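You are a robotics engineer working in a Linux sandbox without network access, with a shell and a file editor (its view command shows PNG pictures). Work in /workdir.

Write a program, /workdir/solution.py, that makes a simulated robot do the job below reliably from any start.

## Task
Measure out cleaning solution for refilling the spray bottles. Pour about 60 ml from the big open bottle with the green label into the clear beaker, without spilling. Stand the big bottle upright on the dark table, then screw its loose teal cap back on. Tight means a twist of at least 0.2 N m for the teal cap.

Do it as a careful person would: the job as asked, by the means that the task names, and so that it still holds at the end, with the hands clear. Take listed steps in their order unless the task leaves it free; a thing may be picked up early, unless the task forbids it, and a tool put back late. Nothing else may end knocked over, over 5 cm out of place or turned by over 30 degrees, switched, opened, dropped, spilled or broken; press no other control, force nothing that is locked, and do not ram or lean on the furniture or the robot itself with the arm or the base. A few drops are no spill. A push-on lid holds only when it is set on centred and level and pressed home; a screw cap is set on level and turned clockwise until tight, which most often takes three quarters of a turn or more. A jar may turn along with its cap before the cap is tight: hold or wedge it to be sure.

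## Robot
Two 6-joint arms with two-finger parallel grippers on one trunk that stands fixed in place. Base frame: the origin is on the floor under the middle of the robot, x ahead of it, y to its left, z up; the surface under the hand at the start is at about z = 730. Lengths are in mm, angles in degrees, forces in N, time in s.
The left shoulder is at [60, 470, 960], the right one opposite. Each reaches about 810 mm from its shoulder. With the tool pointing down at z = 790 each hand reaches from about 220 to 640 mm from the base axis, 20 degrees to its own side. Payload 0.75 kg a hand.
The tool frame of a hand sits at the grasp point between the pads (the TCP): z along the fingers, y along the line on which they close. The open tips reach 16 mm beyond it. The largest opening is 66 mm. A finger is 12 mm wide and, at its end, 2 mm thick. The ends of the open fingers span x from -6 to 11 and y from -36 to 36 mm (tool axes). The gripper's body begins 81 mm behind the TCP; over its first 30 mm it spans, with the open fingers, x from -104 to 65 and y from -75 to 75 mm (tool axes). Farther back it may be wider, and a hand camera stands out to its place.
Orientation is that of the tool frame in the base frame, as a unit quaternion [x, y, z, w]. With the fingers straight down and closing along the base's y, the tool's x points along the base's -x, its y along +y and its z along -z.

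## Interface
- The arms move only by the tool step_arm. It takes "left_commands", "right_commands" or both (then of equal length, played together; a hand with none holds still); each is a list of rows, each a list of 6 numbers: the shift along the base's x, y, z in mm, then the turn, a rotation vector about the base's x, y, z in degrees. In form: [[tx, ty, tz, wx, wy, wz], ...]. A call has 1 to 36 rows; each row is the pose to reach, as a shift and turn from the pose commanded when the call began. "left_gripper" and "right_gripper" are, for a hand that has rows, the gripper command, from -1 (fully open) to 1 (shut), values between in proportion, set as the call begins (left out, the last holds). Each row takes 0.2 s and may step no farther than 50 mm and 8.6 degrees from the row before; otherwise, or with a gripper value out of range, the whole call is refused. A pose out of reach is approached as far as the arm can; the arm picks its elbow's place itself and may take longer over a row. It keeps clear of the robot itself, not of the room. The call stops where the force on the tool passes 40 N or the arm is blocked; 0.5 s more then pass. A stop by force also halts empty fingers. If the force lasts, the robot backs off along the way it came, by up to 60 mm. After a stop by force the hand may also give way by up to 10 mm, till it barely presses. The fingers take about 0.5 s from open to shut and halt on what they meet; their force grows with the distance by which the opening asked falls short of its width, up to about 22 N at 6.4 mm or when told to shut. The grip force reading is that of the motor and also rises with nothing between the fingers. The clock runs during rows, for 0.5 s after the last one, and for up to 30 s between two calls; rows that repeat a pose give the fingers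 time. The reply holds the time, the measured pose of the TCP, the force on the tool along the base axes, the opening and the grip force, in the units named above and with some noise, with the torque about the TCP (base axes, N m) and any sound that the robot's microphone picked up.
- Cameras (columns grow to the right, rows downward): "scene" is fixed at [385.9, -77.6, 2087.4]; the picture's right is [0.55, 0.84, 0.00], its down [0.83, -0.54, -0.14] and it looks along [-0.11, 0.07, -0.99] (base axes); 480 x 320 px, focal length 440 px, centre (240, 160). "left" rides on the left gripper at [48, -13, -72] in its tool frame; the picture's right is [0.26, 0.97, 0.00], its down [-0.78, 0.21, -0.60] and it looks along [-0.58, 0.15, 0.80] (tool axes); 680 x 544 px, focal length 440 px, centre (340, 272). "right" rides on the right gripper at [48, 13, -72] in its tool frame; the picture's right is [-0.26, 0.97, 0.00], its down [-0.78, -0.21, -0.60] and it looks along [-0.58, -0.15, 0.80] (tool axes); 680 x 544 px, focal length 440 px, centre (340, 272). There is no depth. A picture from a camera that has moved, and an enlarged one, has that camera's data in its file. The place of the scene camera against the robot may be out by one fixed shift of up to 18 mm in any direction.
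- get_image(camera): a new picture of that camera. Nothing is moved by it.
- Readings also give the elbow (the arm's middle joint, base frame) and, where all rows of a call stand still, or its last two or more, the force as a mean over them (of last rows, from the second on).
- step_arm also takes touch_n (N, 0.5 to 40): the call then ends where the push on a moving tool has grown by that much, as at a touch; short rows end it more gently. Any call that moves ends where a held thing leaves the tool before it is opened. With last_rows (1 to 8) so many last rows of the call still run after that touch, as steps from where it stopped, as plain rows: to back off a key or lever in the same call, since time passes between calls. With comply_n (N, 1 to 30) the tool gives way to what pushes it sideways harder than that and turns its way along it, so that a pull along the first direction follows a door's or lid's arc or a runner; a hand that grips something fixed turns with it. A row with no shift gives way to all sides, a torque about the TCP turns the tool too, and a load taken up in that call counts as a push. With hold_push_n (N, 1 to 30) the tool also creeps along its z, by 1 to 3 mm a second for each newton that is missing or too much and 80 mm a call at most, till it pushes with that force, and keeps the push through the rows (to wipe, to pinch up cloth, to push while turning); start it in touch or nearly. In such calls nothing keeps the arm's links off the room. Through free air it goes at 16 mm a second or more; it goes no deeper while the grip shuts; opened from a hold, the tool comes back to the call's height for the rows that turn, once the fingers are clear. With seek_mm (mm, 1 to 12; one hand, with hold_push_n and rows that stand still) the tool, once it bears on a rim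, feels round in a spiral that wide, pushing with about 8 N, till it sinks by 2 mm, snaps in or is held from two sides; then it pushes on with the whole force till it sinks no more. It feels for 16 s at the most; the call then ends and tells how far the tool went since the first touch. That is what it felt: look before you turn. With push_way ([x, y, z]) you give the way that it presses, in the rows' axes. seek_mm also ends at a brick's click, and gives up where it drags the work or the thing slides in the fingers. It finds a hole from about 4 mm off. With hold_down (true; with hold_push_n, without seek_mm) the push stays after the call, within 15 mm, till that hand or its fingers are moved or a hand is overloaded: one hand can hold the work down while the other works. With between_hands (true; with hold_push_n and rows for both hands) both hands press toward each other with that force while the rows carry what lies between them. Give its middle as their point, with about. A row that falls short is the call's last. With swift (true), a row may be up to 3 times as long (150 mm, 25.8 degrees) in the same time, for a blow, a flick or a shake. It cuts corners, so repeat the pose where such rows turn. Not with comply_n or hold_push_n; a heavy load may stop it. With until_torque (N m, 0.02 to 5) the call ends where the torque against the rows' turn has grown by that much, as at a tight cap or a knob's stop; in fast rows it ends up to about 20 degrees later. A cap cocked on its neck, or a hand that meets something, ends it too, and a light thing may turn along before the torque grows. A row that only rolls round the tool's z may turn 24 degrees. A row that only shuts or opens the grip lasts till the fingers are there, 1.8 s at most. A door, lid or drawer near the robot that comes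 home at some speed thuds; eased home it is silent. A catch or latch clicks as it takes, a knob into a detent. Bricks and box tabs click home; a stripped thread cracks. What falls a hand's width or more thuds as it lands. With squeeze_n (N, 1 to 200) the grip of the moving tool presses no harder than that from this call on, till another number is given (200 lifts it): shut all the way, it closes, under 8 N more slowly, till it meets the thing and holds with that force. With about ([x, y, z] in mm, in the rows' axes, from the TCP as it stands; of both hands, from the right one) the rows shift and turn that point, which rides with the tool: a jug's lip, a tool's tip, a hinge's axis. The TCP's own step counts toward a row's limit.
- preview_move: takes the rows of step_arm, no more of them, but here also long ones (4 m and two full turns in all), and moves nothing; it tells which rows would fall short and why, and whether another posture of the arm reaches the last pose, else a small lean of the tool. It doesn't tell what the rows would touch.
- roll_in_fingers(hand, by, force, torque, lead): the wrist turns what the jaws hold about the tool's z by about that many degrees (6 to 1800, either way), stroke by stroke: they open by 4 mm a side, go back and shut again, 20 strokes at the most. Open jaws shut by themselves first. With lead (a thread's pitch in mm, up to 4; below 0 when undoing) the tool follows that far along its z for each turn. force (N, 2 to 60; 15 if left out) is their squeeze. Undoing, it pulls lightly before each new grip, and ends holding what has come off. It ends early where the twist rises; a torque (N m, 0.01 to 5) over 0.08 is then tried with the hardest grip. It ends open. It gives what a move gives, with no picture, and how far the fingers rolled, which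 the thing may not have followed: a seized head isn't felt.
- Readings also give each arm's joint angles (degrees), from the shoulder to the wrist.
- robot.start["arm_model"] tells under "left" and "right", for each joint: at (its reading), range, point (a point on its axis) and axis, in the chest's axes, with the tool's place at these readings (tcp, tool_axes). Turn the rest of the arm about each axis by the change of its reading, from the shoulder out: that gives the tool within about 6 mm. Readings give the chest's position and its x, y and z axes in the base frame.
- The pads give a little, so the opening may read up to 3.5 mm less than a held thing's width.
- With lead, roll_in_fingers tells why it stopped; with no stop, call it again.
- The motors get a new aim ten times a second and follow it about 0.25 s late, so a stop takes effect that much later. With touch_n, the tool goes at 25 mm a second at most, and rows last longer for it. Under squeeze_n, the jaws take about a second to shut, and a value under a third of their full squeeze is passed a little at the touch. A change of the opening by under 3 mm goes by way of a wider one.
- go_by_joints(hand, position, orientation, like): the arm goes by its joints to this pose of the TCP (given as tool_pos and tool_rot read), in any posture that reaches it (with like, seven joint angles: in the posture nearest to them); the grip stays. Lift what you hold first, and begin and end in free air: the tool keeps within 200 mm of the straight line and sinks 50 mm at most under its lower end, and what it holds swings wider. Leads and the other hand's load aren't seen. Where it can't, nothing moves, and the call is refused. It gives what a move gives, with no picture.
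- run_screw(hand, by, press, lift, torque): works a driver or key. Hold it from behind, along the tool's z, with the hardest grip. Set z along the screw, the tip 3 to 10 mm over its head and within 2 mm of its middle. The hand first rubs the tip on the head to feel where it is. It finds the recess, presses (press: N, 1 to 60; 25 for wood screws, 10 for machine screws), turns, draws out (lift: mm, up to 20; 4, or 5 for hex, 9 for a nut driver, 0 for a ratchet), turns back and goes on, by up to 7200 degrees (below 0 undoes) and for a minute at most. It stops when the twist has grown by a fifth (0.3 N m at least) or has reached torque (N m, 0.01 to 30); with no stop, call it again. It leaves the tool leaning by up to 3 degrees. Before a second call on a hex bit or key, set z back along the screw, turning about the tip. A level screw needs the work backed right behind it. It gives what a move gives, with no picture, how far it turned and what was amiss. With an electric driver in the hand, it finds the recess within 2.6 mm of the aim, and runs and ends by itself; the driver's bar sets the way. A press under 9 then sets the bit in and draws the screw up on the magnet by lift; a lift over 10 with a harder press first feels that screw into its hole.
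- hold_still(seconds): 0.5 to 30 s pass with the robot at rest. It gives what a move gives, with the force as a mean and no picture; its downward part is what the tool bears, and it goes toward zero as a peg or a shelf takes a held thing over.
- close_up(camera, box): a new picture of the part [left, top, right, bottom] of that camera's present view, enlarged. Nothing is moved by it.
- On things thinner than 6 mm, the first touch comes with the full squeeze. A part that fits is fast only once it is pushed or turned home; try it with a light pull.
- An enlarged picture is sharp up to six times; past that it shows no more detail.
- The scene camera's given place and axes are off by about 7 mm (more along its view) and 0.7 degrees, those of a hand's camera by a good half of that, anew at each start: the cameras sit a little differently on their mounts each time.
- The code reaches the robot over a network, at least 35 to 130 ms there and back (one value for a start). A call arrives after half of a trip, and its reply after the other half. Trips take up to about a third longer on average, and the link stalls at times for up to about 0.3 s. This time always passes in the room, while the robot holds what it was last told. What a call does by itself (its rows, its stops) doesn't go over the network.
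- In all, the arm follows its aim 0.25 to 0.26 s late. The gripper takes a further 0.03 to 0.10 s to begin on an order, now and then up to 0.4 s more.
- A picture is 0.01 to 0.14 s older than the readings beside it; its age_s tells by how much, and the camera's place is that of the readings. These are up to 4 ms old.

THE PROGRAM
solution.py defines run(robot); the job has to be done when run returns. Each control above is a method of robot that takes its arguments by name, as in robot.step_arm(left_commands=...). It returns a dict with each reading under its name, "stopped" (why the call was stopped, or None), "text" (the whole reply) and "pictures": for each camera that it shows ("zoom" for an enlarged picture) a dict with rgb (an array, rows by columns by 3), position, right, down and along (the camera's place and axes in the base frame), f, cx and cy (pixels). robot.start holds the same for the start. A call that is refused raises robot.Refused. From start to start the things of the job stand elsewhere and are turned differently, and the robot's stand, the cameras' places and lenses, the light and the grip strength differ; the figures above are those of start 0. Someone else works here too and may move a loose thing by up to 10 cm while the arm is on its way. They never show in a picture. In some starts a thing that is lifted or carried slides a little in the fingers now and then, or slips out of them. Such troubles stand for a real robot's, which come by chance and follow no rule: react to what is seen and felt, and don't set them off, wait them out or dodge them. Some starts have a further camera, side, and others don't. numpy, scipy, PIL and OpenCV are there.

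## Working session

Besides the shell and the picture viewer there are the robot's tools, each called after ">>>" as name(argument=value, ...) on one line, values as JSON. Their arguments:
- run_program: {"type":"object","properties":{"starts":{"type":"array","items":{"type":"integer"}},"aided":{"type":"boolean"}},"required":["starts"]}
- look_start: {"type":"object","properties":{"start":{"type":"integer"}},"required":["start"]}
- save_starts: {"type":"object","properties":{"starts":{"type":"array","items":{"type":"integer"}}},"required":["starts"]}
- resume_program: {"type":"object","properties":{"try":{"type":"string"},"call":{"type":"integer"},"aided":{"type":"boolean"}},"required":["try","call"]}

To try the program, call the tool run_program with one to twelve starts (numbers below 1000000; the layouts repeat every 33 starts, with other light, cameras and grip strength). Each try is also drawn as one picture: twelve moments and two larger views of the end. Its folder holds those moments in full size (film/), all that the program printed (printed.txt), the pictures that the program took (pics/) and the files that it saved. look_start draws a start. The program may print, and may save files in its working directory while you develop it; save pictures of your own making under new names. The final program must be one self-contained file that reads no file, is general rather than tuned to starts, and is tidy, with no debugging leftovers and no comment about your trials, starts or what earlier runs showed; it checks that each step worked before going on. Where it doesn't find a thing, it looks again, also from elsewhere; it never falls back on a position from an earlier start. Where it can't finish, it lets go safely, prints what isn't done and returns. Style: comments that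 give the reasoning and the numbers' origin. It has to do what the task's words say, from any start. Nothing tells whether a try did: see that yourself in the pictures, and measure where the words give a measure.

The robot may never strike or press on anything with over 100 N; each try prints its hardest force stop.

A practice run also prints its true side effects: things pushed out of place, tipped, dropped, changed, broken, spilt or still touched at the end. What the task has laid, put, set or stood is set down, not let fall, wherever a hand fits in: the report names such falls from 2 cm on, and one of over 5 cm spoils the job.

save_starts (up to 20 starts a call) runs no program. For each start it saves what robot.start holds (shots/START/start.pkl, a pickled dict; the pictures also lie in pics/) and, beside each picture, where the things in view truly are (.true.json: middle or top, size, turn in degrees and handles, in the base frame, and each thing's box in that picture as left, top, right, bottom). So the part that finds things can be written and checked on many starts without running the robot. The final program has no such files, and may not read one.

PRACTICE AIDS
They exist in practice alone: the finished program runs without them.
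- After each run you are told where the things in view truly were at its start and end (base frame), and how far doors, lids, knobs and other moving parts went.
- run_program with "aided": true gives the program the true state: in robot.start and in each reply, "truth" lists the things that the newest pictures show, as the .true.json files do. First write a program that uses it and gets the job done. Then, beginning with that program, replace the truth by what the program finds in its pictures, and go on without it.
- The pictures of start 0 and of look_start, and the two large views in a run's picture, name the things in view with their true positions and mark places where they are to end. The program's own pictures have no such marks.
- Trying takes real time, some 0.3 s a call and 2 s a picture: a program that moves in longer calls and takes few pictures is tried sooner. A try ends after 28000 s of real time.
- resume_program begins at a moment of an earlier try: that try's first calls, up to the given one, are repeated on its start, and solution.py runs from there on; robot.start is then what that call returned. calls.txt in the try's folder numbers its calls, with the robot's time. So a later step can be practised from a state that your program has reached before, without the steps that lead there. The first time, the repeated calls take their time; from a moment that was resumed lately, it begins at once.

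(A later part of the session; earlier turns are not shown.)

```bash
cd /workdir && cat src/55_outline.py src/60_table.py src/70_grasps.py
```

```text
# ---------------------------------------------------------------- fitting outlines

def edge_field(view, shape):
    """Each pixel's edge as a vector of twice its angle, so that dark-to-light and light-to-dark count
    alike, and of length up to 1, so that a faint edge of glass counts nearly as much as a shadow's."""
    image = log_colours(view, 1.0)
    if shape is CAP:               # its colour tells it from its shadow and from the fingers
        image = np.clip(image[..., 1:2] - image[..., :1], 0, 0.5)
    slope = np.atleast_3d(cv2.Sobel(image, -1, 1, 0) + 1j * cv2.Sobel(image, -1, 0, 1)) / 8
    power = (np.abs(slope) ** 2).sum(2)
    grain = 0.05 ** 2 if shape is CAP else max(6 * np.median(power), 0.015 ** 2)
    field = (slope ** 2).sum(2) / (power + grain) * ~view.hidden
    return np.dstack([field.real, field.imag]).astype(np.float32)


def fit_outline(views, shape, foot, reach, axes=np.eye(3)):
    """Shift the shape, by up to reach (three lengths along its axes), till its outline lies on edges
    in all views. Returns its foot, and the share of its outline that edges bear out."""
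    fields = [edge_field(view, shape) for view in views]
    reach = np.array(reach, float)
    while True:
        spacing = reach.max() / 6
        shifts = np.stack(np.meshgrid(*[spacing * np.arange(-n, n + 1) for n in np.ceil(reach / spacing - 0.01)]), -1)
        shifts = shifts.reshape(-1, 3) @ axes.T
        score, count, last = np.zeros(len(shifts)), 0, spacing < 0.25
        for view, field in zip(views, fields):
            points, normals = shape.outline(view, foot, axes)
            seen = view.shows(view.project(points), 2)
            if seen.any():
                points, (across, down) = points[seen], normals[seen].T
                size = view.f / np.median((points - view.position) @ view.axes[2])      # pixels a millimetre
                edges = sample(blur(field, np.clip(0.5 * spacing * size, 0.7, 12)), view.project(points + shifts[:, None]))
                score += edges[..., 0] @ (across ** 2 - down ** 2) + edges[..., 1] @ (2 * across * down)
                count += len(points)
        foot = foot + shifts[score.argmax()]
        if last:
            return foot, score.max() / max(count, 30)
        reach = np.minimum(reach, 2 * spacing)


def tab_bearing(view, foot):
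    """The line from the flip lid's hinge to its tab: there the cap's outline bulges, by 1 and 2 mm."""
    points, normals = CAP.outline(view, foot, np.eye(3))
    size = view.f / np.linalg.norm(foot - view.position)
    normals *= np.sign(((view.project(points) - view.project(points.mean(0))) * normals).sum(1))[:, None]
    pixels = view.project(points)[:, None] + size * np.linspace(-1, 3, 17)[:, None] * normals[:, None]
    colours = log_colours(view)
    tint = np.clip(sample(colours[..., 1] - colours[..., 0], pixels), 0, 0.3)
    bearings = np.arctan2(*(points - foot)[:, 1::-1].T)
    bulge = tint.sum(1)[view.shows(pixels).all(1)]
    return np.degrees(np.angle((bulge - bulge.mean()) @ np.exp(2j * bearings[view.shows(pixels).all(1)]))) / 2


# ---------------------------------------------------------------- the table and the room on it

TALL, LOW = 125.0, 35.0        # what is taken for the height of other things: spray bottles, and flat things
NEEDED, AMPLE = 8.0, 30.0      # room (mm): the least that covers the errors, and more than which is no better
SURE = 0.3                     # of a thing's outline, edges bear out 0.5 or more if it is there, else 0.3 at most


class Table:
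    """Where the things of the job stand, and what else is in the way."""

    def __init__(self, body, survey):
        self.body = body
        self.places, self.doubts, self.tab = {}, {}, 0.0
        allowed, own = IN_REACH, np.zeros(PLAN_SHAPE, bool)
        # The least scores lie midway between those of the thing itself and of anything else.
        for shape, find, least in ((BOTTLE, survey.bottle, 0.55), (CAP, survey.cap, 0.45), (BEAKER, survey.beaker, 0.35)):
            place, score = find(allowed)
            if score < least:
                raise Failure("the %s wasn't found" % shape.name)
            self.places[shape] = place
            allowed = allowed & ~near(place, shape.radius + 10)
            own |= near(place, shape.radius + 18)
        top, occupied, tall = survey.ground()
        self.to_edge = distances(~top)
        self.clutter = [(TALL, distances(tall & ~own)), (LOW, distances(occupied & top & ~own))]
        self.check(self.places, 10)
        self.find_tab()

    def clearance(self, points, radii=0.0, without=()):
        """The least gap between some balls and the robot's plate or what stands on the table."""
        heights = points[:, 2] - TABLE_Z
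        gaps = [np.maximum(points[:, 0] - PLATE_X, points[:, 2] - PLATE_TOP)]
        gaps += [np.maximum(sample(plan, plan_pixels(points)), heights - top) for top, plan in self.clutter]
        for shape, place in self.places.items():
            if shape not in without:
                radius = shape.radius + self.doubts.get(shape, 0)
                gaps.append(np.maximum(np.linalg.norm((points - place)[:, :2], axis=1) - radius, heights - shape.height))
        return (np.min(gaps, 0) - radii).min()

    def rooms(self, arm, poses, posture, without=(), load=None, other=None):
        """The room of an arm, step by step on the straight lines through these poses. The load is
        given as points in the tool frame, the other arm as balls."""
        angles = posture
        for position, axes in poses[:1] + [pose for ends in zip(poses, poses[1:]) for pose in line(*ends, 40, 20)]:
            before, angles = angles, arm.solve(position, axes, angles)
            if angles is None or (before is not posture and np.abs(angles - before).max() > 90):
                yield -np.inf
                return
            points, radii = arm.solid(angles)
            yield min(arm.ease(angles, load is not None), self.clearance(points, radii, without))
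            yield 2.5 * (points[len(FINGER_ENDS):, 2].min() - TABLE_Z)       # heights are known best
            if load is not None:
                yield self.clearance(position + load @ axes.T, 0, without)
            if other is not None:
                yield (cdist(points, other[0]) - radii[:, None] - other[1]).min() - 15       # both may be off

    def standing_room(self, shape):
        """The room round a thing at its place, from the table's edge too."""
        edge = sample(self.to_edge, plan_pixels(self.places[shape])[None])[0] - shape.radius
        return min(edge, self.clearance(self.places[shape] + shape.mesh(), 0, [shape]))

    def imagine(self, shape, place):
        """The table as it would be with this thing at that place."""
        table = copy(self)
        table.places = {**self.places, shape: place}
        return table

    def locate(self, shape, views, foot, reach, part=None):
        """A thing's foot, by its outline or a part of that in these views."""
        found, support = fit_outline(views, part or shape, foot, reach)
        note("locate", shape.name, len(self.body.robot.log) - 1, found - foot, support)
        if support < SURE:
            self.doubts[shape] = 100.0             # as far as someone may have moved it
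            raise Failure("the %s isn't where it was" % shape.name)
        return found

    def scene_view(self, point, radius):
        """The scene camera's close-up, with what the arms hide marked."""
        view = self.body.look(point, radius)
        mask = np.zeros(view.hidden.shape, np.uint8)
        for arm in self.body.arms.values():
            points, radii = arm.solid(arm.angles())
            sizes = (radii + 16) * view.f / ((points - view.position) @ view.axes[2])
            for pixel, size in zip(view.project(points), sizes):
                cv2.circle(mask, (int(pixel[0]), int(pixel[1])), int(size), 1, -1)
        view.hidden = mask > 0
        return view

    def check(self, shapes, reach=8):
        """See from above that these things are still at their places, unless an arm hides them."""
        for shape in shapes:
            foot = self.places[shape]
            view = self.scene_view(foot + UP * shape.height / 2, shape.radius + shape.height / 4 + reach)
            note("seen", shape.name, view.shows(view.project(shape.outline(view, foot, np.eye(3))[0])).mean())
            if view.shows(view.project(shape.outline(view, foot, np.eye(3))[0])).mean() > 0.4:
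                self.places[shape] = self.locate(shape, [view], foot, (reach, reach, 0))

    def check_standing(self):
        """Check all things that no hand holds, and that aren't known to have gone."""
        held = [arm.grasp.shape for arm in self.body.arms.values() if arm.grasp]
        self.check([shape for shape in self.places if shape not in held and shape not in self.doubts])

    def find_tab(self):
        self.tab = tab_bearing(self.scene_view(self.places[CAP] + 12 * UP, 25), self.places[CAP])


def distances(mask):
    """For each spot of the plan, the distance to the mask in mm."""
    return np.minimum(cv2.distanceTransform((~mask).view(np.uint8), cv2.DIST_L2, 5) * PLAN_MM, 1000)


def choose(options, rooms, enough=NEEDED):
    """Of the options (cost, choice), the choice whose least room less its cost is greatest, and that
    room; no choice if none has enough room."""
    best, best_room, best_score = None, -np.inf, -np.inf
    for cost, choice in sorted(options, key=lambda option: option[0]):
        least, needed = AMPLE, max(enough, best_score + cost + 2)
        if least < needed:
            break
        for room in rooms(choice):
            least = min(least, room)
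            if least < needed:
                break
        else:
            best, best_room, best_score = choice, least, least - cost
    return best, best_room


# ---------------------------------------------------------------- taking things and putting them down

class Grasp:
    """A way for an arm to hold a thing. Its poses are given for the place of the thing's foot."""

    def __init__(self, arm, shape, axes):
        self.arm, self.shape, self.axes = arm, shape, axes

    def turned(self, degrees):
        """The same hold on the thing, turned with it about the vertical."""
        return type(self)(self.arm, self.shape, turn(UP * degrees) @ self.axes)

    def load(self):
        """The thing as points in the tool frame."""
        return (self.shape.mesh() - self.pose(np.zeros(3))[0]) @ self.axes

    def solid(self, table):
        return self.arm.solid(self.arm.solve(*self.pose(table.places[self.shape]), self.posture))

    def way(self, table, start, end, enough=NEEDED):
        """Poses up, across and down with the thing: as low as there is room, in case it slips. The
        greater heights clear the spray bottles and the big bottle."""
        options = []
        for lift in (20, 55, 145, 180):
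            z = max(self.pose(above(end[0], lift))[0][2], start[0][2], end[0][2])
            options.append((lift / 15, [start] + [(np.append(p[:2], z), axes) for p, axes in (start, end)] + [end]))
        return choose(options, lambda way: table.rooms(self.arm, way, self.posture, [self.shape], self.load()), enough)

    def plan_setting(self, table, start, then):
        """The turned hold in which the thing is brought from a pose to its place on the table then."""
        foot = then.places[self.shape]
        swing = bearing(foot - self.arm.shoulder) - bearing(start[0] - self.arm.shoulder)

        def rooms(grasp):
            yield from grasp.rooms(then)
            yield grasp.way(table, start, grasp.pose(foot))[1]

        return choose([(abs(off) / 10, self.turned(swing + off)) for off in range(-90, 91, 15)], rooms)

    def close(self):
        self.arm.grasp = self
        self.arm.set_grip(1)
        note("close", self.shape.name, self.arm.read("width"))
        self.check_hold()

    def holds(self):
        return self.widths[0] < self.arm.read("width") < self.widths[1]

    def check_hold(self):
        if not self.holds():
            raise Failure("the %s hand has no hold of the %s" % (self.arm.hand, self.shape.name))

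    def carry(self, table, end):
        """Carry the thing to a pose, stopping on the way to see that the other things have stayed put."""
        # The arm is never quite where it was planned to be; the way need be no freer than its ends.
        ends = [self.arm.pose(), end]
        enough = min(min(table.rooms(self.arm, [pose], self.posture, [self.shape], self.load())) for pose in ends)
        way, _ = self.way(table, *ends, min(enough, NEEDED) - 3)
        if way is None:
            raise Failure("there is no free way for the %s" % self.shape.name)
        for pose in way[1:]:
            if np.linalg.norm(pose[0] - self.arm.pose()[0]) > 5:
                table.check_standing()
                self.arm.move(*pose, step=15)          # 75 mm a second: the liquid hardly sloshes
                self.check_hold()

    def put(self, table, foot):
        """Set the thing down and let go once the table bears it."""
        self.carry(table, self.pose(foot + 18 * UP))
        if not self.arm.press(*self.pose(foot), 6):
            raise Failure("the %s found no footing" % self.shape.name)
        note("put", self.arm.pose()[0] - self.pose(foot)[0])
        table.places[self.shape] = foot
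        self.release()
        table.check([self.shape], 20)

    def release(self):
        self.arm.relax()
        self.arm.set_grip(-1)
        self.arm.grasp = None
        withdraw(self.arm)


def withdraw(arm):
    """Take the open hand straight up and out of the way; a steep one goes back along its fingers."""
    position, axes = arm.pose()
    out = -axes[:, 2] if axes[2, 2] < -0.75 else UP
    height = position[2] - TABLE_Z
    if height < 200:
        arm.shift(out / out[2] * (200 - height), step=12)
    if height < 250:
        arm.shift(60 * UP + 30 * heading(bearing(arm.shoulder - position)))
    park(arm)


class SideGrasp(Grasp):
    """The bottle held by its body, the fingers nearly level. They come down on either side of it:
    their gap is 66 mm at the tips but 71 mm farther back, and the bottle is 64 mm wide."""

    posture, widths = SIDEWAYS, (53, 63)           # the opening reads 58 to 60 on the bottle
    # At this height and pitch the camera clears the table by 12 mm, and the stalk stays under a
    # hand that turns the cap.
    HEIGHT, PITCH = 78.0, 8.0
    DEPTH = 8.0                # the bottle's axis lies this far behind the TCP, mid-way along the pads
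    # The looks on the way: distance back, height, and how far off the bottle may then be. The camera
    # looks upward, so it must be this low; the first look is from beyond where the bottle could be moved to.
    LOOKS = [(140, 172, 15), (60, 160, 6), (0, 145, 4)]

    def pose(self, foot, back=0.0, height=HEIGHT):
        return foot + height * UP + (self.DEPTH - back) * heading(bearing(self.axes[:, 2])), self.axes

    def hover(self, foot):
        return self.pose(foot, self.LOOKS[0][0], 280)

    def rooms(self, table):
        foot = table.places[BOTTLE]
        yield from table.rooms(self.arm, [self.pose(foot), self.pose(foot, 0, 220)], SIDEWAYS, [BOTTLE], self.load())
        looks = [self.hover(foot)] + [self.pose(foot, *look[:2]) for look in self.LOOKS]
        yield from table.rooms(self.arm, looks, SIDEWAYS, [BOTTLE])

    @classmethod
    def options(cls, arm, foot):
        """Straight from the shoulder is best, since the wrist then needn't bend sideways."""
        return [(abs(off) / 4, cls(arm, BOTTLE, tool_axes(bearing(foot - arm.shoulder) + off, cls.PITCH)))
                for off in range(-60, 61, 10)]

    @classmethod
    def plan(cls, table, arms, enough=NEEDED):
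        options = [option for arm in arms for option in cls.options(arm, table.places[BOTTLE])]
        return choose(options, lambda grasp: grasp.rooms(table), enough)

    def take(self, table):
        arm, foot = self.arm, table.places[BOTTLE]
        arm.jump(*self.hover(foot), SIDEWAYS)
        for back, height, reach in self.LOOKS:
            table.check([shape for shape in table.places if shape is not BOTTLE or back > 100])
            arm.move(*self.pose(foot, back, height))
            foot = table.locate(BOTTLE, [arm.look()], foot, (reach,) * 3)
        arm.move(*self.pose(foot, 0, 135), step=5)     # the fingers are still beside the narrower shoulder
        arm.centre(self.pose(foot, 0, arm.pose()[0][2] - foot[2])[0])
        note("over", (self.pose(foot, 0, 135)[0] - arm.pose()[0]) @ self.axes)
        arm.move(self.pose(foot)[0] - self.axes[:, 1] * ((self.pose(foot)[0] - arm.pose()[0]) @ self.axes[:, 1]), step=7)
        note("down", (self.pose(foot)[0] - arm.pose()[0]) @ self.axes)
        if np.linalg.norm(arm.pose()[0] - self.pose(foot)[0]) > 8:
            raise Failure("the fingers didn't get down round the bottle")
        self.close()


class Hold(SideGrasp):
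    """The same hold on a bottle that stays on the table; unloaded, the arm may stretch farther."""

    def load(self):
        return None


class Pinch(Grasp):
    """The cap, or the bottle by its neck, held from above between the fingertips."""

    posture, widths = OVERHAND, (17, 30)           # the neck is 23 mm wide, the cap 26
    POINT = np.array([1.0, 0, 10])                 # the middle of the pads' ends, in the tool frame
    HEIGHTS = {CAP: 11.0, BOTTLE: 149.0}           # the cap's ribbed skirt; the neck
    LOOKS = [(90, 12), (45, 5), (22, 3)]           # distance back, and how far off the thing may then be
    LEANS = (0, -12, 12, -24, 24, -36, 36)

    def pose(self, foot, back=0.0):
        return foot + self.HEIGHTS[self.shape] * UP - self.axes @ (self.POINT + [0, 0, back]), self.axes

    def hover(self, foot):
        """With the tips well over the tallest thing, the bottle."""
        return self.pose(foot, max(110, (TABLE_Z + 200 - self.pose(foot)[0][2]) / -self.axes[2, 2]))

    def rooms(self, table, other=None):
        foot = table.places[self.shape]
        return table.rooms(self.arm, [self.pose(foot), self.hover(foot)], OVERHAND, [self.shape], other=other)

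    @classmethod
    def options(cls, table, arms, shape, leans=LEANS):
        """Upright is best. A finger on the cap's tab would lift its lid a little, the more so in screwing."""
        options = []
        for yaw in range(0, 360, 15):
            on_tab = np.cos(np.radians(yaw + 90 - table.tab)) ** 2 * (shape is CAP)
            options += [(abs(lean) / 3 + 12 * on_tab, cls(arm, shape, tool_axes(yaw, 90 - lean)))
                        for arm in arms for lean in leans if on_tab < 0.45 or len(leans) > 1]
        return options

    @classmethod
    def plan(cls, table, arms, shape, leans=LEANS, other=None):
        return choose(cls.options(table, arms, shape, leans), lambda pinch: pinch.rooms(table, other))

    def take(self, table):
        arm, foot = self.arm, table.places[self.shape]
        arm.jump(*self.hover(foot), OVERHAND)
        table.check_standing()
        for back, reach in self.LOOKS:
            arm.move(*self.pose(foot, back), step=back / 5)
            foot = table.locate(self.shape, [arm.look()], foot, (reach, reach, 0))
        arm.move(*self.pose(foot), step=4)
        arm.centre(self.pose(foot)[0])
        note("down", (self.pose(foot)[0] - arm.pose()[0]) @ self.axes)
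        if np.linalg.norm(arm.pose()[0] - self.pose(foot)[0]) > 6:
            raise Failure("the fingers didn't get down round the %s" % self.shape.name)
        self.close()


def spots(x, y, reach):
    """Places on the table round an ideal one, each with its cost."""
    shifts = np.mgrid[-reach:reach + 1:25, -reach:reach + 1:25].reshape(2, -1).T
    return [(np.linalg.norm(shift) / 12, above(shift + [x, y], 0)) for shift in shifts if np.linalg.norm(shift) <= reach]


def plan_spot(table, grasp, start, options, rooms):
    """Of these spots, the best to which the thing can be brought from a pose and at which the table
    then has the given rooms; and the hold in which it arrives."""
    def all_rooms(spot):
        then = table.imagine(grasp.shape, spot)
        yield then.standing_room(grasp.shape) - 5
        yield from rooms(then)
        yield grasp.plan_setting(table, start, then)[1]

    spot, _ = choose(options, all_rooms)
    return None if spot is None else (grasp.plan_setting(table, start, table.imagine(grasp.shape, spot))[0], spot)
```

```bash
cd /workdir && cat src/80_pour.py src/85_cap.py
```

```text
# ---------------------------------------------------------------- pouring

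WANTED_ML, SLACK_ML = 60.0, 6.0       # "about" is taken as within a tenth


class Gauge:
    """The free hand's camera on the beaker. Seen from a little above, the far wall is green up to the liquid's level."""

    RADIUS, FLOOR = 32.9, 0.5      # the beaker's inside, by its marks: 25 ml are 7.35 mm apart
    ML_PER_MM = np.pi * RADIUS ** 2 / 1000
    HEIGHTS = np.arange(0, 50, 0.2)

    def __init__(self, table, arm, known_ml):
        self.table, self.arm = table, arm
        self.foot = table.places[BEAKER]
        self.foot = table.locate(BEAKER, [self.look(75)], self.foot, (14, 14, 10))
        self.refit()
        # What shows behind the wall, and its marks, are taken off; what was poured before is not.
        self.empty = self.profile(self.look())
        wet = self.HEIGHTS < (known_ml / self.ML_PER_MM + 5 if known_ml else 0)
        self.empty[wet] = np.median(self.empty[~wet])

    def look(self, radius=60):
        return self.arm.look(self.foot + 45 * UP, radius)

    def refit(self):
        self.foot = self.table.locate(BEAKER, [self.look()], self.foot, (3, 3, 3))

    def profile(self, view):
        away = bearing(self.foot - view.position)
        wall = self.foot + self.RADIUS * np.array([heading(away + off) for off in range(-50, 51, 4)])
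        pixels = view.project(wall + self.HEIGHTS[:, None, None] * UP)
        return np.median(sample(greenness(log_colours(view)), pixels), 1)      # the stream covers few of them

    def read(self):
        """The millilitres in the beaker. The level is where the green falls to half."""
        green = self.profile(self.look()) - self.empty
        level = self.HEIGHTS[np.cumsum(green - max(np.percentile(green, 95), 0.15) / 2).argmax()]
        return max(level - self.FLOOR, 0) * self.ML_PER_MM


class Pour:
    """The bottle is held beside the beaker and rolled about the fingers' axis, which takes one joint only."""

    # At the usual 84 degrees of tilt, the mouth's middle is this high and this far short of the
    # beaker's. The bottle's shoulder then clears the rim by 12 mm; a full stream passes the rim 18 mm
    # beyond the lip, and a dribble falls up to 25 mm behind it.
    TILT, HEIGHT, SHORT = 84.0, 139.0, 6.0
    DRY_TILT, LAST_TILT = 62.0, 97.0       # the stream begins near 80 degrees; by 97 most would be out
    LATE_S = 0.6               # from the pictures to the stream's end: their age, the arm's delay, the fall

    def __init__(self, grasp, sense):
        self.grasp, self.arm, self.sense = grasp, grasp.arm, sense
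        self.mouth = (BOTTLE.height * UP - grasp.pose(np.zeros(3))[0]) @ grasp.axes      # in the tool frame
        self.volume = 0.0

    def axes(self, tilt):
        return self.grasp.axes @ turn([0, 0, self.sense * tilt])

    def pose(self, beaker, tilt=0.0):
        axes = self.axes(self.TILT)
        way = heading(bearing(axes @ self.grasp.axes[2]))
        return beaker + self.HEIGHT * UP - self.SHORT * way - axes @ self.mouth, self.axes(tilt)

    def solid(self, table):
        """The arm and the bottle as balls, upright and tilted."""
        points, radii = [], []
        for tilt in (0, 45, 90):
            position, axes = self.pose(table.places[BEAKER], tilt)
            arm_points, arm_radii = self.arm.solid(self.arm.solve(position, axes, SIDEWAYS))
            points += [arm_points, position + self.grasp.load() @ axes.T]
            radii += [arm_radii, np.zeros(len(points[-1]))]
        return np.vstack(points), np.concatenate(radii)

    def plan_watch(self, table):
        """A hover and a pose from which the other hand's camera sees the beaker from the side. It looks
        35 degrees higher than the fingers point, and should see the liquid from under 30 degrees."""
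        arm, beaker, options = self.arm.other, table.places[BEAKER], []
        for off in range(-60, 61, 15):
            yaw = bearing(beaker - arm.shoulder) + off
            for back, height in ((290, 150), (230, 130), (350, 175), (420, 200), (290, 190)):
                position, axes = above(beaker, height) - back * heading(yaw), tool_axes(yaw, 50)
                options.append((abs(off) / 5 + abs(back - 290) / 15 + abs(height - 150) / 10,
                                [(above(position, 260), axes), (position, axes)]))
        pourer = self.solid(table)
        position, axes = self.pose(beaker, self.DRY_TILT)
        hand, mouth = position + HAND @ axes.T, position + axes @ self.mouth

        def rooms(poses):
            camera = poses[1][0] + poses[1][1] @ arm.camera_place
            sight = np.linspace(camera, above(beaker, 15), 20)[:-2]
            yield table.clearance(sight, 0, [BOTTLE, BEAKER])
            # The points of a solid lie so far apart that a line through it may miss them by 15 mm.
            yield (cdist(sight, pourer[0]) - pourer[1]).min() - 15
            yield cdist(np.linspace(camera, mouth, 20), hand).min() - 15
            yield from table.rooms(arm, poses, OVERHAND, [BOTTLE], other=pourer)

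        return choose(options, rooms)

    @classmethod
    def plan(cls, table, arm, start):
        """Tilting towards the other arm is best: that looks into the beaker with the bottle behind it."""
        beaker = table.places[BEAKER]

        def rooms(pour):
            tilting = [pour.pose(beaker, 95), pour.pose(beaker)]
            yield from table.rooms(arm, tilting, SIDEWAYS, [BOTTLE, BEAKER], pour.grasp.load())
            yield pour.grasp.way(table, start, pour.pose(beaker))[1] + 10      # it ends 20 mm from the beaker
            yield pour.plan_watch(table)[1]

        return choose([(cost + 8 * (sense * arm.shoulder[1] < 0), cls(grasp, sense))
                       for cost, grasp in SideGrasp.options(arm, beaker) for sense in (1, -1)], rooms)

    def tilt(self):
        return self.sense * roll_of(self.arm)

    def tilt_to(self, tilt, step):
        self.arm.roll(self.sense * (tilt - self.tilt()), step)

    def aim(self, table, gauge):
        """See where the mouth truly is, from above and from the side, and bring it to its place."""
        for within in (5, 7, 9, 12):       # the stream has 20 mm to spare all round
            position, axes = self.arm.pose()
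            mouth, frame = position + axes @ self.mouth, axes @ self.grasp.axes.T
            beaker = table.places[BEAKER]
            side = gauge.arm.look(mouth + gauge.foot - beaker, 65)
            side.position += beaker - gauge.foot               # so that both cameras agree on the beaker
            foot = mouth - BOTTLE.height * frame[:, 2]
            found, support = fit_outline([table.body.look(mouth, 65), side], HEAD, foot, (20, 20, 20), frame)
            note("mouth", len(table.body.robot.log) - 1, (found - foot) @ axes, support)
            if support < SURE - 0.1:
                raise Failure("the bottle's mouth isn't to be seen")
            self.mouth = self.mouth + (found - foot) @ axes
            tilted = axes @ turn([0, 0, self.sense * (self.TILT - self.tilt())])
            error = self.pose(beaker)[0] + self.axes(self.TILT) @ self.mouth - (position + tilted @ self.mouth)
            note("aim", error)
            if np.linalg.norm(error[:2]) < within and -2 * within < error[2] < within / 2:
                return
            # The loaded shoulder sticks at a small lift, but follows well on the way down.
            self.arm.move(position + error + 25 * UP, axes, step=6)
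            self.arm.move(position + error + 2 * UP, axes, step=5)
        raise Failure("the bottle's mouth doesn't get over the beaker")

    def stream(self, gauge):
        """Tilt on step by step, till what is under way makes up the rest. Under 3 ml a second the
        liquid clings to the bottle and drips beside the beaker, so the stream is kept stronger: a
        degree lets out 10 ml more, within about 4 s, and a step takes about a second."""
        times, volumes, step = [], [], 0.0
        for _ in range(60):
            if self.tilt() > self.LAST_TILT:
                return
            self.arm.roll(self.sense * step)       # even if it is none: pictures don't tell the time
            self.grasp.check_hold()
            self.volume = gauge.read()
            if self.volume < 6:                    # the first 10 ml hardly show
                step = 1.5
            else:
                # Waves put a reading up to 4 ml off, and three readings span one wave.
                self.volume = np.mean([self.volume, gauge.read(), gauge.read()])
                times.append(self.arm.body.readings["time_s"])
                volumes.append(self.volume)
                step = 0.0
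                if len(times) > 1:
                    flow, volume = np.polyfit(np.array(times[-4:]) - times[-1], volumes[-4:], 1)
                    wait = (WANTED_ML - volume) / max(flow, 1.0) - self.LATE_S
                    note("flow", flow, volume, wait)
                    if wait < times[-1] - times[-2]:
                        return time.sleep(max(wait, 0.0))
                    step = 0.8 * (flow < 8)
            note("pour", len(self.arm.body.robot.log) - 1, self.arm.body.readings["time_s"], self.tilt(), self.volume, step)

    def run(self, gauge):
        """Pour, measure at rest, and top up if it is short."""
        tilt = self.DRY_TILT + 8
        for _ in range(4):
            self.tilt_to(tilt, 2.5)
            gauge.refit()
            self.stream(gauge)
            tilt = self.tilt() - 0.5
            self.arm.roll(-self.sense * 16)
            self.arm.call("hold_still", seconds=2)
            gauge.refit()
            self.volume = np.median([gauge.read() for _ in range(3)])
            note("rest", self.volume)
            if self.volume > WANTED_ML - SLACK_ML or tilt + 0.5 > self.LAST_TILT:
                return


def roll_of(arm):
    """How far a hand that points sideways is rolled from level, about its z."""
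    x, y, _ = arm.pose()[1][2]
    return np.degrees(np.arctan2(y, -x))


# ---------------------------------------------------------------- capping

NECK_GAP = 50.0                # a held cap this far over the neck leaves the camera a view of it
# Measured: a centred cap sinks 8.6 mm over the neck before the thread, whose pitch is 3 mm, takes it.
SINK, THREAD_PITCH = 8.6, 3.0
ROLL_LIMIT = 168.0             # of the last joint, with some degrees to spare
# 0.2 N m are asked for. The twist grows by 0.015 N m a degree once the cap is home, and the
# fingers slip at about 0.5. One reading is up to 0.08 off, so it must be higher than a mean of five.
TIGHT_NM, SURELY_NM = 0.34, 0.26


def turning_rooms(table, turner):
    """For a hand to bring the cap down on the bottle's neck."""
    for gap in (NECK_GAP, -SINK - THREAD_PITCH):
        pose = Pinch(turner, CAP, tool_axes(0, 90)).pose(table.places[BOTTLE] + (BOTTLE.height + gap) * UP)
        yield from table.rooms(turner, [pose], OVERHAND, [BOTTLE, CAP])


def upright(arm):
    """The tool's axes turned straight down."""
    return tool_axes(bearing(arm.pose()[1][:, 1]) - 90, 90)


def cap_in_hand(arm):
    """The held cap's foot in the tool frame."""
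    position, axes = arm.pose()
    expected = Pinch.POINT + [0, 0, Pinch.HEIGHTS[CAP]]
    foot, support = fit_outline([arm.look()], CAP, position + axes @ expected, (6, 2, 6), axes * [-1, 1, -1])
    note("held", len(arm.body.robot.log) - 1, (foot - position) @ axes - expected, support)
    if support < SURE:
        raise Failure("the cap doesn't sit level in the fingers")
    return (foot - position) @ axes * [1, 0, 1]        # the fingers centre it between them


def find_neck(table, pinch):
    """Bring the held cap over the neck, and wind the wrist back for screwing. Returns the neck's top,
    seen from two opposite sides, which cancels the errors of the hand's camera."""
    arm, foot = pinch.arm, table.places[BOTTLE]
    arm.move(*Pinch(arm, CAP, upright(arm)).pose(foot + (BOTTLE.height + NECK_GAP) * UP))
    views = []
    for rolled in (10, -ROLL_LIMIT):
        arm.roll(rolled - arm.rolled(), hold=1)
        pinch.check_hold()
        views.append(arm.look(foot + 150 * UP, 26))
        views[-1].hidden |= widen(teal(log_colours(views[-1])), 6)
    return table.locate(BOTTLE, views, foot, (9, 9, 6), NECK) + BOTTLE.height * UP


def seat_cap(pinch, neck):
    """Lower the cap lightly; True once it has sunk over the neck, on which it has about 1 mm of play.
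    Slid along the rim it would tip in the fingers, so it is lifted and tried again, on a spiral."""
    arm = pinch.arm
    inward = bearing(arm.shoulder - neck)
    for k in range(12):
        # Pressing pushes the hand 1.5 mm outward. The golden angle spreads the tries evenly.
        aside = 0.75 * heading(inward) + np.sqrt(k) * heading(inward + 137.5 * (k - 1))
        held, axes = cap_in_hand(arm), upright(arm)
        on_rim = neck + aside - axes @ held
        arm.move(on_rim + 14 * UP, axes, step=8)
        arm.move(on_rim + 4 * UP, axes, step=3)
        arm.centre(on_rim)
        note("over neck", k, on_rim - arm.pose()[0])
        arm.press(on_rim, axes, 5)
        note("pressed", arm.pose()[0] - on_rim)
        pinch.check_hold()
        if on_rim[2] - arm.pose()[0][2] > 0.6 * SINK:
            return True
        arm.move(on_rim + 25 * UP, axes, step=5)
        pinch.check_hold()
    return False


def regrip(pinch, neck):
    """Take the cap anew half a turn back, where the fingers again miss its tab and its hinge."""
    arm = pinch.arm
    arm.relax()
    arm.set_grip(-0.3)
    arm.roll(-180)
    slid = arm.pose()[0][2] - pinch.pose(neck - (SINK + THREAD_PITCH) * UP)[0][2]
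    note("slid", slid)
    if slid > 4:
        arm.shift(-slid * UP, step=3)
    pinch.close()


def screw_cap(pinch, neck):
    """Turn clockwise till the twist has grown enough over that of the free thread. A cap that jams
    within three quarters of a turn is cocked: it is turned back and lifted, and the answer is False."""
    arm, position = pinch.arm, pinch.arm.pose()[0]
    twists, turned, firmness = [], 0.0, 2
    for _ in range(24):
        # Light pressure starts the thread, and the hand follows it down.
        with suppress(Stopped):
            arm.press(position, upright(arm), firmness)
        for _ in range(6):
            free = np.median(twists[:12]) if len(twists) > 3 else 0.1
            step = 5 if twists and twists[-1] > free + 0.06 else 15
            with suppress(Stopped):
                if arm.rolled() + step > ROLL_LIMIT:
                    regrip(pinch, neck)
                arm.roll(step, step=8.1, hold=1)
                turned += step
            twists.append(np.array(arm.read("torque")) @ -arm.pose()[1][:, 2])
            note("turn", turned, twists[-1], arm.pose()[0] - position, arm.read("width"), firmness)
            pinch.check_hold()
            if twists[-1] > free + TIGHT_NM or (len(twists) > 5 and np.mean(twists[-5:]) > free + SURELY_NM):
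                if turned > 270:
                    return True
                arm.roll(-turned)
                arm.shift(30 * UP, step=5)
                return False
        if turned > 270 and min(twists[-4:]) > free + 0.06:
            firmness = min(firmness + 6, 26)       # the bottle turns along: press it harder on the table
    raise Failure("the cap doesn't get tight")
```

```bash
cd /workdir && cat src/90_job.py; cat dev/syn.py; cat dev/build.py; cat dev/full.py dev/rec.py
```

```text
# ---------------------------------------------------------------- the job

ATTEMPTS = 5


class Job:
    def __init__(self, robot):
        self.body = Body(robot)
        self.arms = list(self.body.arms.values())
        self.table = None
        self.calibrated = False
        self.volume, self.poured, self.seated, self.tight = 0.0, False, False, False
        self.first_shots = [(arm, arm.angles(), robot.start["pictures"][arm.hand]) for arm in self.arms]

    def survey(self, attempt):
        """Look the table over; each further attempt does so from somewhat other places."""
        aside = 30 * (attempt > 0) * heading(100 * attempt)
        lookouts = np.array(LOOKOUTS) + np.append(aside, [aside[1] / 2, 0])
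        for arm in self.arms:
            park(arm)
        tiles = scene_tiles(self.body)
        shots = [shot for arm in self.arms for shot in tour(arm, lookouts)]
        if not self.calibrated:
            shots = self.first_shots + shots
            calibrate(self.body, tiles, shots)
            self.calibrated = True
        views = [self.body.scene_view(tile) for tile in tiles] + [shot_view(*shot) for shot in shots]
        self.table = Table(self.body, Survey(views))
        note("places", *self.table.places.values(), "tab", self.table.tab)

    def plan_bottle_spot(self, grasp, start, rooms=lambda table: []):
        """Where to stand the bottle so that it can be capped: best by the hand on the cap's side,
        and with room for the other hand to hold it."""
        table, cap = self.table, self.table.places[CAP]
        for held, turner in product((True, False), sorted(self.arms, key=lambda arm: np.linalg.norm(cap - arm.shoulder))):
            def all_rooms(then):
                yield from turning_rooms(then, turner)
                if held:
                    yield Hold.plan(then, [turner.other])[1]
                yield from rooms(then)
                pinches = sorted(Pinch.options(then, self.arms, CAP), key=lambda option: option[0])
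                if not any(all(room > NEEDED for room in pinch.rooms(then)) for _, pinch in pinches):
                    yield -np.inf

            # The turning hand has the shorter reach, and needs some 170 mm to fetch the cap with ease.
            options = [(cost + max(0, 170 - np.linalg.norm(spot - cap)) / 3, spot)
                       for cost, spot in spots(330, 70 * np.sign(turner.shoulder[1]), 175)]
            plan = plan_spot(table, grasp, start, options, all_rooms)
            if plan:
                return plan
        return None

    def move_bottle(self, rooms=lambda table: []):
        """Stand the bottle where both hands reach it; by its neck if there is no room beside it."""
        table = self.table
        for grasp, _ in (SideGrasp.plan(table, self.arms), Pinch.plan(table, self.arms, BOTTLE)):
            plan = grasp and self.plan_bottle_spot(grasp, grasp.pose(table.places[BOTTLE]), rooms)
            if plan:
                note("move bottle", type(grasp).__name__, grasp.arm.hand, plan[1])
                grasp.take(table)
                return plan[0].put(table, plan[1])
        raise Failure("the bottle can't be brought within reach")

    def plan_pour(self, table):
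        """The grasp and the pour of the hand that has more room for them, and that room."""
        plans = [(None, None, -np.inf)]
        for arm in self.arms:
            grasp, grasp_room = SideGrasp.plan(table, [arm])
            if grasp:
                pour, pour_room = Pour.plan(table, arm, grasp.pose(table.places[BOTTLE]))
                plans.append((grasp, pour, min(grasp_room, pour_room)))
        return max(plans, key=lambda plan: plan[2])

    def measure_out(self):
        table = self.table
        grasp, pour, room = self.plan_pour(table)
        if not pour:
            self.move_bottle(lambda then: [self.plan_pour(then)[2]])
            grasp, pour, room = self.plan_pour(table)
        setting = pour and self.plan_bottle_spot(pour.grasp, pour.pose(table.places[BEAKER]))
        if not setting:
            raise Failure("there is no room to pour and to stand the bottle")
        watcher, (hover, lookout) = grasp.arm.other, pour.plan_watch(table)[0]
        note("pour", grasp.arm.hand, pour.sense, room, "spot", setting[1])
        grasp.take(table)
        grasp.carry(table, pour.pose(table.places[BEAKER]))
        grasp.arm.relax()
        watcher.jump(*hover, OVERHAND)
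        table.check_standing()
        watcher.move(*lookout)
        watcher.relax()
        gauge = Gauge(table, watcher, self.volume)
        try:
            pour.tilt_to(pour.DRY_TILT, 4)
            pour.aim(table, gauge)
            pour.arm.relax()
            pour.run(gauge)
        finally:
            self.volume = max(self.volume, pour.volume)
        self.poured = self.volume > WANTED_ML - 8
        pour.tilt_to(0, 5)
        withdraw(watcher)
        setting[0].put(table, setting[1])
        if not self.poured:
            raise Failure("only %.0f ml came out" % self.volume)

    def turners(self):
        """The hands that can turn the cap on the neck, each with the other's hold on the bottle or None;
        the best first. The bottle never stands quite as planned, so half of the room will do."""
        table = self.table
        pairs = [(arm, Hold.plan(table, [arm.other], NEEDED / 2)[0])
                 for arm in self.arms if min(turning_rooms(table, arm)) > NEEDED / 2]
        return sorted(pairs, key=lambda pair: (pair[1] is None, np.linalg.norm(table.places[CAP] - pair[0].shoulder)))

    def move_cap(self, turner, holder):
        """Lay the cap where the turning hand can take it upright, or else where that hand reaches it at all."""
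        table = self.table
        goals = ((spots(350, 270 * np.sign(turner.shoulder[1]), 175), [0], holder), (spots(350, 0, 150), Pinch.LEANS, None))
        for options, leans, other in goals:
            for arm in (turner, turner.other):
                pinch, _ = Pinch.plan(table, [arm], CAP)
                plan = pinch and plan_spot(table, pinch, pinch.pose(table.places[CAP]), options,
                                           lambda then: [Pinch.plan(then, [turner], CAP, leans, other)[1]])
                if plan:
                    note("move cap", arm.hand, pinch.axes[:, 2], plan[1])
                    pinch.take(table)
                    plan[0].put(table, plan[1])
                    table.find_tab()
                    return True
        return False

    def prepare_capping(self):
        """Move the bottle or the cap till a hand can take the cap upright and turn it on the neck."""
        for _ in range(4):
            for turner, hold in self.turners():
                holder = hold and hold.solid(self.table)
                pinch, _ = Pinch.plan(self.table, [turner], CAP, [0], holder)
                if pinch:
                    return pinch, hold
                if self.move_cap(turner, holder):
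                    break
            else:
                self.move_bottle()
        raise Failure("there is no room to cap the bottle")

    def close_bottle(self):
        table = self.table
        pinch, hold = self.prepare_capping()
        note("cap", pinch.arm.hand, bearing(pinch.axes[:, 1]) - 90, "held" if hold else "FREE")
        if hold:
            hold.take(table)
            hold.arm.relax()
        pinch.take(table)
        pinch.arm.move(*pinch.hover(table.places[CAP]), step=15)
        pinch.check_hold()
        pinch.arm.roll(-pinch.arm.rolled())
        for _ in range(3):
            neck = find_neck(table, pinch)
            self.seated = seat_cap(pinch, neck)
            self.seated = self.tight = self.seated and screw_cap(pinch, neck)
            if self.tight:
                pinch.release()
                return hold and hold.release()
        raise Failure("the cap doesn't go over the neck")

    def inspect(self):
        """See the bottle standing with its cap on; if it was missed once, as far off as it may have been moved."""
        table = self.table
        table.check([BOTTLE], 12 + table.doubts.get(BOTTLE, 0))
        table.places[CAP] = table.places[BOTTLE] + (BOTTLE.height - SINK - THREAD_PITCH) * UP
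        table.check([CAP])

    def put_away(self, grasp):
        """Set down what a hand holds at a free place nearby, or else where it came from."""
        table, arm, home = self.table, grasp.arm, self.table.places[grasp.shape]
        if grasp.shape is CAP and grasp.axes[2, 2] < -0.99:
            arm.shift(max(0, TABLE_Z + 210 - arm.pose()[0][2]) * UP)
            arm.roll(-arm.rolled())
            grasp = Pinch(arm, CAP, upright(arm))
        # Lifted a little, it is clear of whatever it was near.
        start = arm.pose()[0] + 100 * UP, arm.pose()[1]
        plan = plan_spot(table, grasp, start, spots(*home[:2], 250), lambda then: [])
        if plan is None:
            table.doubts = dict.fromkeys(table.doubts, 0.0)
        grasp, spot = plan or (grasp, home)
        grasp.put(table, spot)

    def clear_hand(self, arm):
        grasp = arm.grasp
        if grasp is None:
            return withdraw(arm)
        standing = arm.pose()[0][2] < grasp.pose(above((0, 0), 10))[0][2]
        if standing or not grasp.holds() or (grasp.shape is CAP and self.seated):
            return grasp.release()
        self.put_away(grasp)

    def clear_hands(self):
        """After a mishap: the bottle upright first, then the other hand away, then the bottle down."""
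        arms = sorted(self.arms, key=lambda arm: isinstance(arm.grasp, SideGrasp))
        if isinstance(arms[1].grasp, SideGrasp) and abs(roll_of(arms[1])) > 4:
            persist(lambda: arms[1].roll(-roll_of(arms[1]), 6))
        return all([persist(lambda: self.clear_hand(arm)) for arm in arms])


def persist(step, tries=4):
    for _ in range(tries):
        try:
            step()
            return True
        except Failure as failure:
            print("While clearing the hands:", failure)
    return False


def run(robot):
    job = Job(robot)
    KEEP["job"] = job
    for attempt in range(ATTEMPTS):
        try:
            if not job.tight:
                job.survey(attempt)
                if not job.poured:
                    job.measure_out()
                job.close_bottle()
            job.inspect()
            print("Done: %.0f ml are in the beaker, and the bottle stands capped." % job.volume)
            return
        except Failure as failure:
            print("Attempt %d: %s" % (attempt + 1, failure))
            note("FAILURE", len(robot.log) - 1, str(failure))
        if not job.clear_hands():
            print("Not done: a hand found no safe way to let go and withdraw.")
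            break
        if job.seated and not job.tight:
            break
    if not job.poured:
        print("Not done: the beaker holds about %.0f ml, not %.0f." % (job.volume, WANTED_ML))
    print("Not done: " + ("the capped bottle isn't seen standing." if job.tight else "the cap isn't screwed on tight."))
# synthetic tables from the truth of the saved starts
import json,glob,pickle,time,sys
from core import *
import core
np.set_printoptions(suppress=True,linewidth=200,precision=1)
def table(s):
    th={}
    for f in glob.glob(f'/workdir/shots/{s}/pics/*.true.json'):
        for t in json.load(open(f))['things']: th[t['name']]=t
    class R: start=pickle.load(open(f'/workdir/shots/{s}/start.pkl','rb'))
    b=Body(R); T=Table.__new__(Table); T.body=b; T.doubts={}
    P=lambda n: above(th[n]['centre'],0)
    rot=turn([0,0,th['dark table']['yaw']-180]); ex,ey=rot[:,0],rot[:,1]
    if 'teal cap' in th: C=P('teal cap'); W=C+112*ex-155*ey
    else: W=P('white spray head'); C=W-112*ex+155*ey
    if s==26: C=np.array([400,-370,730.])
    T.places={BOTTLE:P('solution bottle'),CAP:C,BEAKER:P('lab beaker')}; T.tab=bearing(ey)
    tall=np.zeros(PLAN_SHAPE,bool)
    for p in (W,W+70*ex-26*ey,W+127*ex-18*ey): tall|=near(p,28)
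    low=tall.copy()
    for n,t in th.items():
        if 'spray' in n: tall|=near(t['centre'],28)
        elif n not in('solution bottle','teal cap','lab beaker','dark table') and 'lid' not in n and 'centre' in t and 'size' in t and t['centre'][2]>730: low|=near(t['centre'],max(t['size'][:2])*0.6)
    d=(PLAN_GRID-np.array(th['dark table']['top']))@rot
    T.to_edge=distances(~((abs(d[...,0])<443)&(abs(d[...,1])<613)&(PLAN_GRID[...,0]>PLATE_X)))
    T.clutter=[(TALL,distances(tall)),(LOW,distances(low|tall))]
    return T
def lean(p): return None if p is None else (p.arm.hand[0],round(bearing(p.axes[:,1])-90),round(np.degrees(np.arccos(-p.axes[2,2]))))
def off(g,p): return round((bearing(g.axes[:,2])-bearing(p-g.arm.shoulder)+180)%360-180)
def qq(g,pose): return g.arm.solve(*pose,g.posture)[[3,4,5]].round().astype(int).tolist()
def report(s,T):
    j=Job.__new__(Job); j.body=T.body; j.arms=list(T.body.arms.values()); j.table=T; out=[]; t0=time.time()
    def take(g,t): out.append(f'take {g.shape.name[:3]} {type(g).__name__[0]}{g.arm.hand[0]}{qq(g,g.pose(t.places[g.shape]))[0]}')
    def put(g,t,foot): t.places[g.shape]=foot; out.append(f'put {foot[0]:.0f},{foot[1]:.0f} e{qq(g,g.pose(foot))[0]}')
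    core.SideGrasp.take=core.Pinch.take=take; core.Grasp.put=put; core.Table.find_tab=lambda t:None
    try:
        if len(sys.argv)>2:
            for a in j.arms:
                g,r=SideGrasp.plan(T,[a]); K=T.places[BEAKER]
                if g:
                    p,r2=Pour.plan(T,a,g.pose(T.places[BOTTLE])); out.append(f'[{a.hand[0]} g{round(r)} e{qq(g,g.pose(T.places[BOTTLE]))[0]} p{p and (round(r2),p.sense,qq(p.grasp,p.pose(K))[0])}]')
        g,p,room=j.plan_pour(T)
        if not p:
            j.move_bottle(lambda then:[j.plan_pour(then)[2]]); g,p,room=j.plan_pour(T)
        K=T.places[BEAKER]; st=j.plan_bottle_spot(p.grasp,p.pose(K)); g.take(T)
        out.append(f'POUR {p.arm.hand[0]} room {room:.0f} s{p.sense} off {off(p.grasp,K)} q{qq(p.grasp,p.pose(K))}'); st[0].put(T,st[1])
        pinch,hold=j.prepare_capping()
        hold.take(T) if hold else out.append('FREE')
        pinch.take(T)
    except Exception as e: out.append('FAIL '+repr(e))
    print(s,'; '.join(out),'%.0fs'%(time.time()-t0),flush=True)
if __name__=='__main__':
  for s in (range(int(sys.argv[1]),33,2) if sys.argv[1] in '01' else eval(sys.argv[1])): report(s,table(s))
import glob,sys
src=''.join(open(f).read() for f in sorted(glob.glob('/workdir/src/*.py')))
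open('/workdir/dev/core.py','w').write(src+'\ndef note(*v): pass\n')
if len(sys.argv)>1:
    src+='\n'+open('/workdir/dev/rec.py').read()+'\n'+open('/workdir/dev/'+sys.argv[1]).read()
open('/workdir/solution.py','w').write(src)
compile(src,'solution.py','exec')
def go(r):
    try: _run(r)
    finally:
        j=KEEP.pop('job'); KEEP['cal']=getcal(j.body); KEEP['start']=r.start
        if j.table: KEEP['table']=dict(places={s.name:p for s,p in j.table.places.items()},tab=j.table.tab,to_edge=j.table.to_edge.astype(np.float16),clutter=[(h,d.astype(np.float16)) for h,d in j.table.clutter])
        print('END t',j.body.readings['time_s'],'calls',len(r.log))
# ---- development only
import pickle as _pk, traceback as _tb, os as _os, sys as _sys
np.set_printoptions(suppress=True,linewidth=200,precision=2)
class Rec:
    def __init__(s,r): s.r=r; s.start=r.start; s.Refused=r.Refused; s.log=[('start',{},r.start)]; s.base=0
    def __getattr__(s,n):
        f=getattr(s.r,n)
        def g(**k):
            if len(s.log)>1100: raise RuntimeError('too many calls')
            o=f(**k); s.log.append((n,k,o)); return o
        return g
KEEP={}
_run=globals().get('run')
def run(robot):
    r=Rec(robot)
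    try: go(r)
    except Exception: _tb.print_exc(file=_sys.stdout)
    finally:
        _pk.dump(r.log,open('log.pkl','wb')); _pk.dump(KEEP,open('keep.pkl','wb'))
def show(a,tag=''):
    p,R=a.pose(); print(tag,a.hand[0],'t',a.body.readings['time_s'],'#',len(a.body.robot.log)-1,p.round(1),'q',a.angles().round(0),'F',a.read('wrist_force'),'w',a.read('width'))
def truth(r,name):
    for n,k,o in r.log[::-1]:
        for t in o.get('truth',[]) or []:
            if t['name']==name: return t
def getcal(b): return (b.scene.position,b.scene.axes,[(a.offsets,a.camera_place,a.camera_axes,a.base_shift) for a in b.arms.values()])
def setcal(b,x):
    b.scene.position,b.scene.axes,A=x
    for a,y in zip(b.arms.values(),A): a.offsets,a.camera_place,a.camera_axes,a.base_shift=y
def survey_cached(b):
    r=b.robot; key='/workdir/dev/cache4_%d_%d.pkl'%tuple(int(x*10) for x in r.start['pictures']['scene']['position'][:2])
    shots=[(a,a.angles(),r.start['pictures'][a.hand]) for a in b.arms.values()]
    for a in b.arms.values(): park(a)
    if _os.path.exists(key): c,T=_pk.load(open(key,'rb')); setcal(b,c)
    else:
        tiles=scene_tiles(b)
        shots+=[s for a in b.arms.values() for s in tour(a,LOOKOUTS)]
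        calibrate(b,tiles,shots)
        S=Survey([b.scene_view(t) for t in tiles]+[shot_view(*x) for x in shots])
        B=S.bottle(IN_REACH)[0]; T=dict(bottle=B,cap=S.cap(IN_REACH&~near(B,40))[0],beaker=S.beaker(IN_REACH&~near(B,60))[0])
        _pk.dump((getcal(b),T),open(key,'wb'))
    KEEP['cal']=getcal(b); KEEP['start']=r.start
    return T
def checkpoint(b,name,**v):
    r=b.robot; n=r.base+len(r.log)-1; print('CHECKPOINT',name,'call',n)
    _pk.dump((r.start,getcal(b),[(a.command,a.lag_up,a.lag_down) for a in b.arms.values()],b.readings,n,v),open('/workdir/dev/ck_%s.pkl'%name,'wb'))
def resume(r,name):
    st,c,A,rd,n,v=_pk.load(open('/workdir/dev/ck_%s.pkl'%name,'rb')); now=r.start; r.start=st; r.base=n
    b=Body(r); setcal(b,c); b.readings=rd; b.readings.update(now); KEEP['cal']=c; KEEP['start']=st; r.log[0]=('start',{},dict(b.readings))
    for a,x in zip(b.arms.values(),A): a.command,a.lag_up,a.lag_down=x
    return b,v
def note(*v):
    with open('notes.txt','a') as f: f.write(' '.join(str(np.round(x,2)) if isinstance(x,(float,np.floating,np.ndarray)) else str(x) for x in v)+'\n')
```

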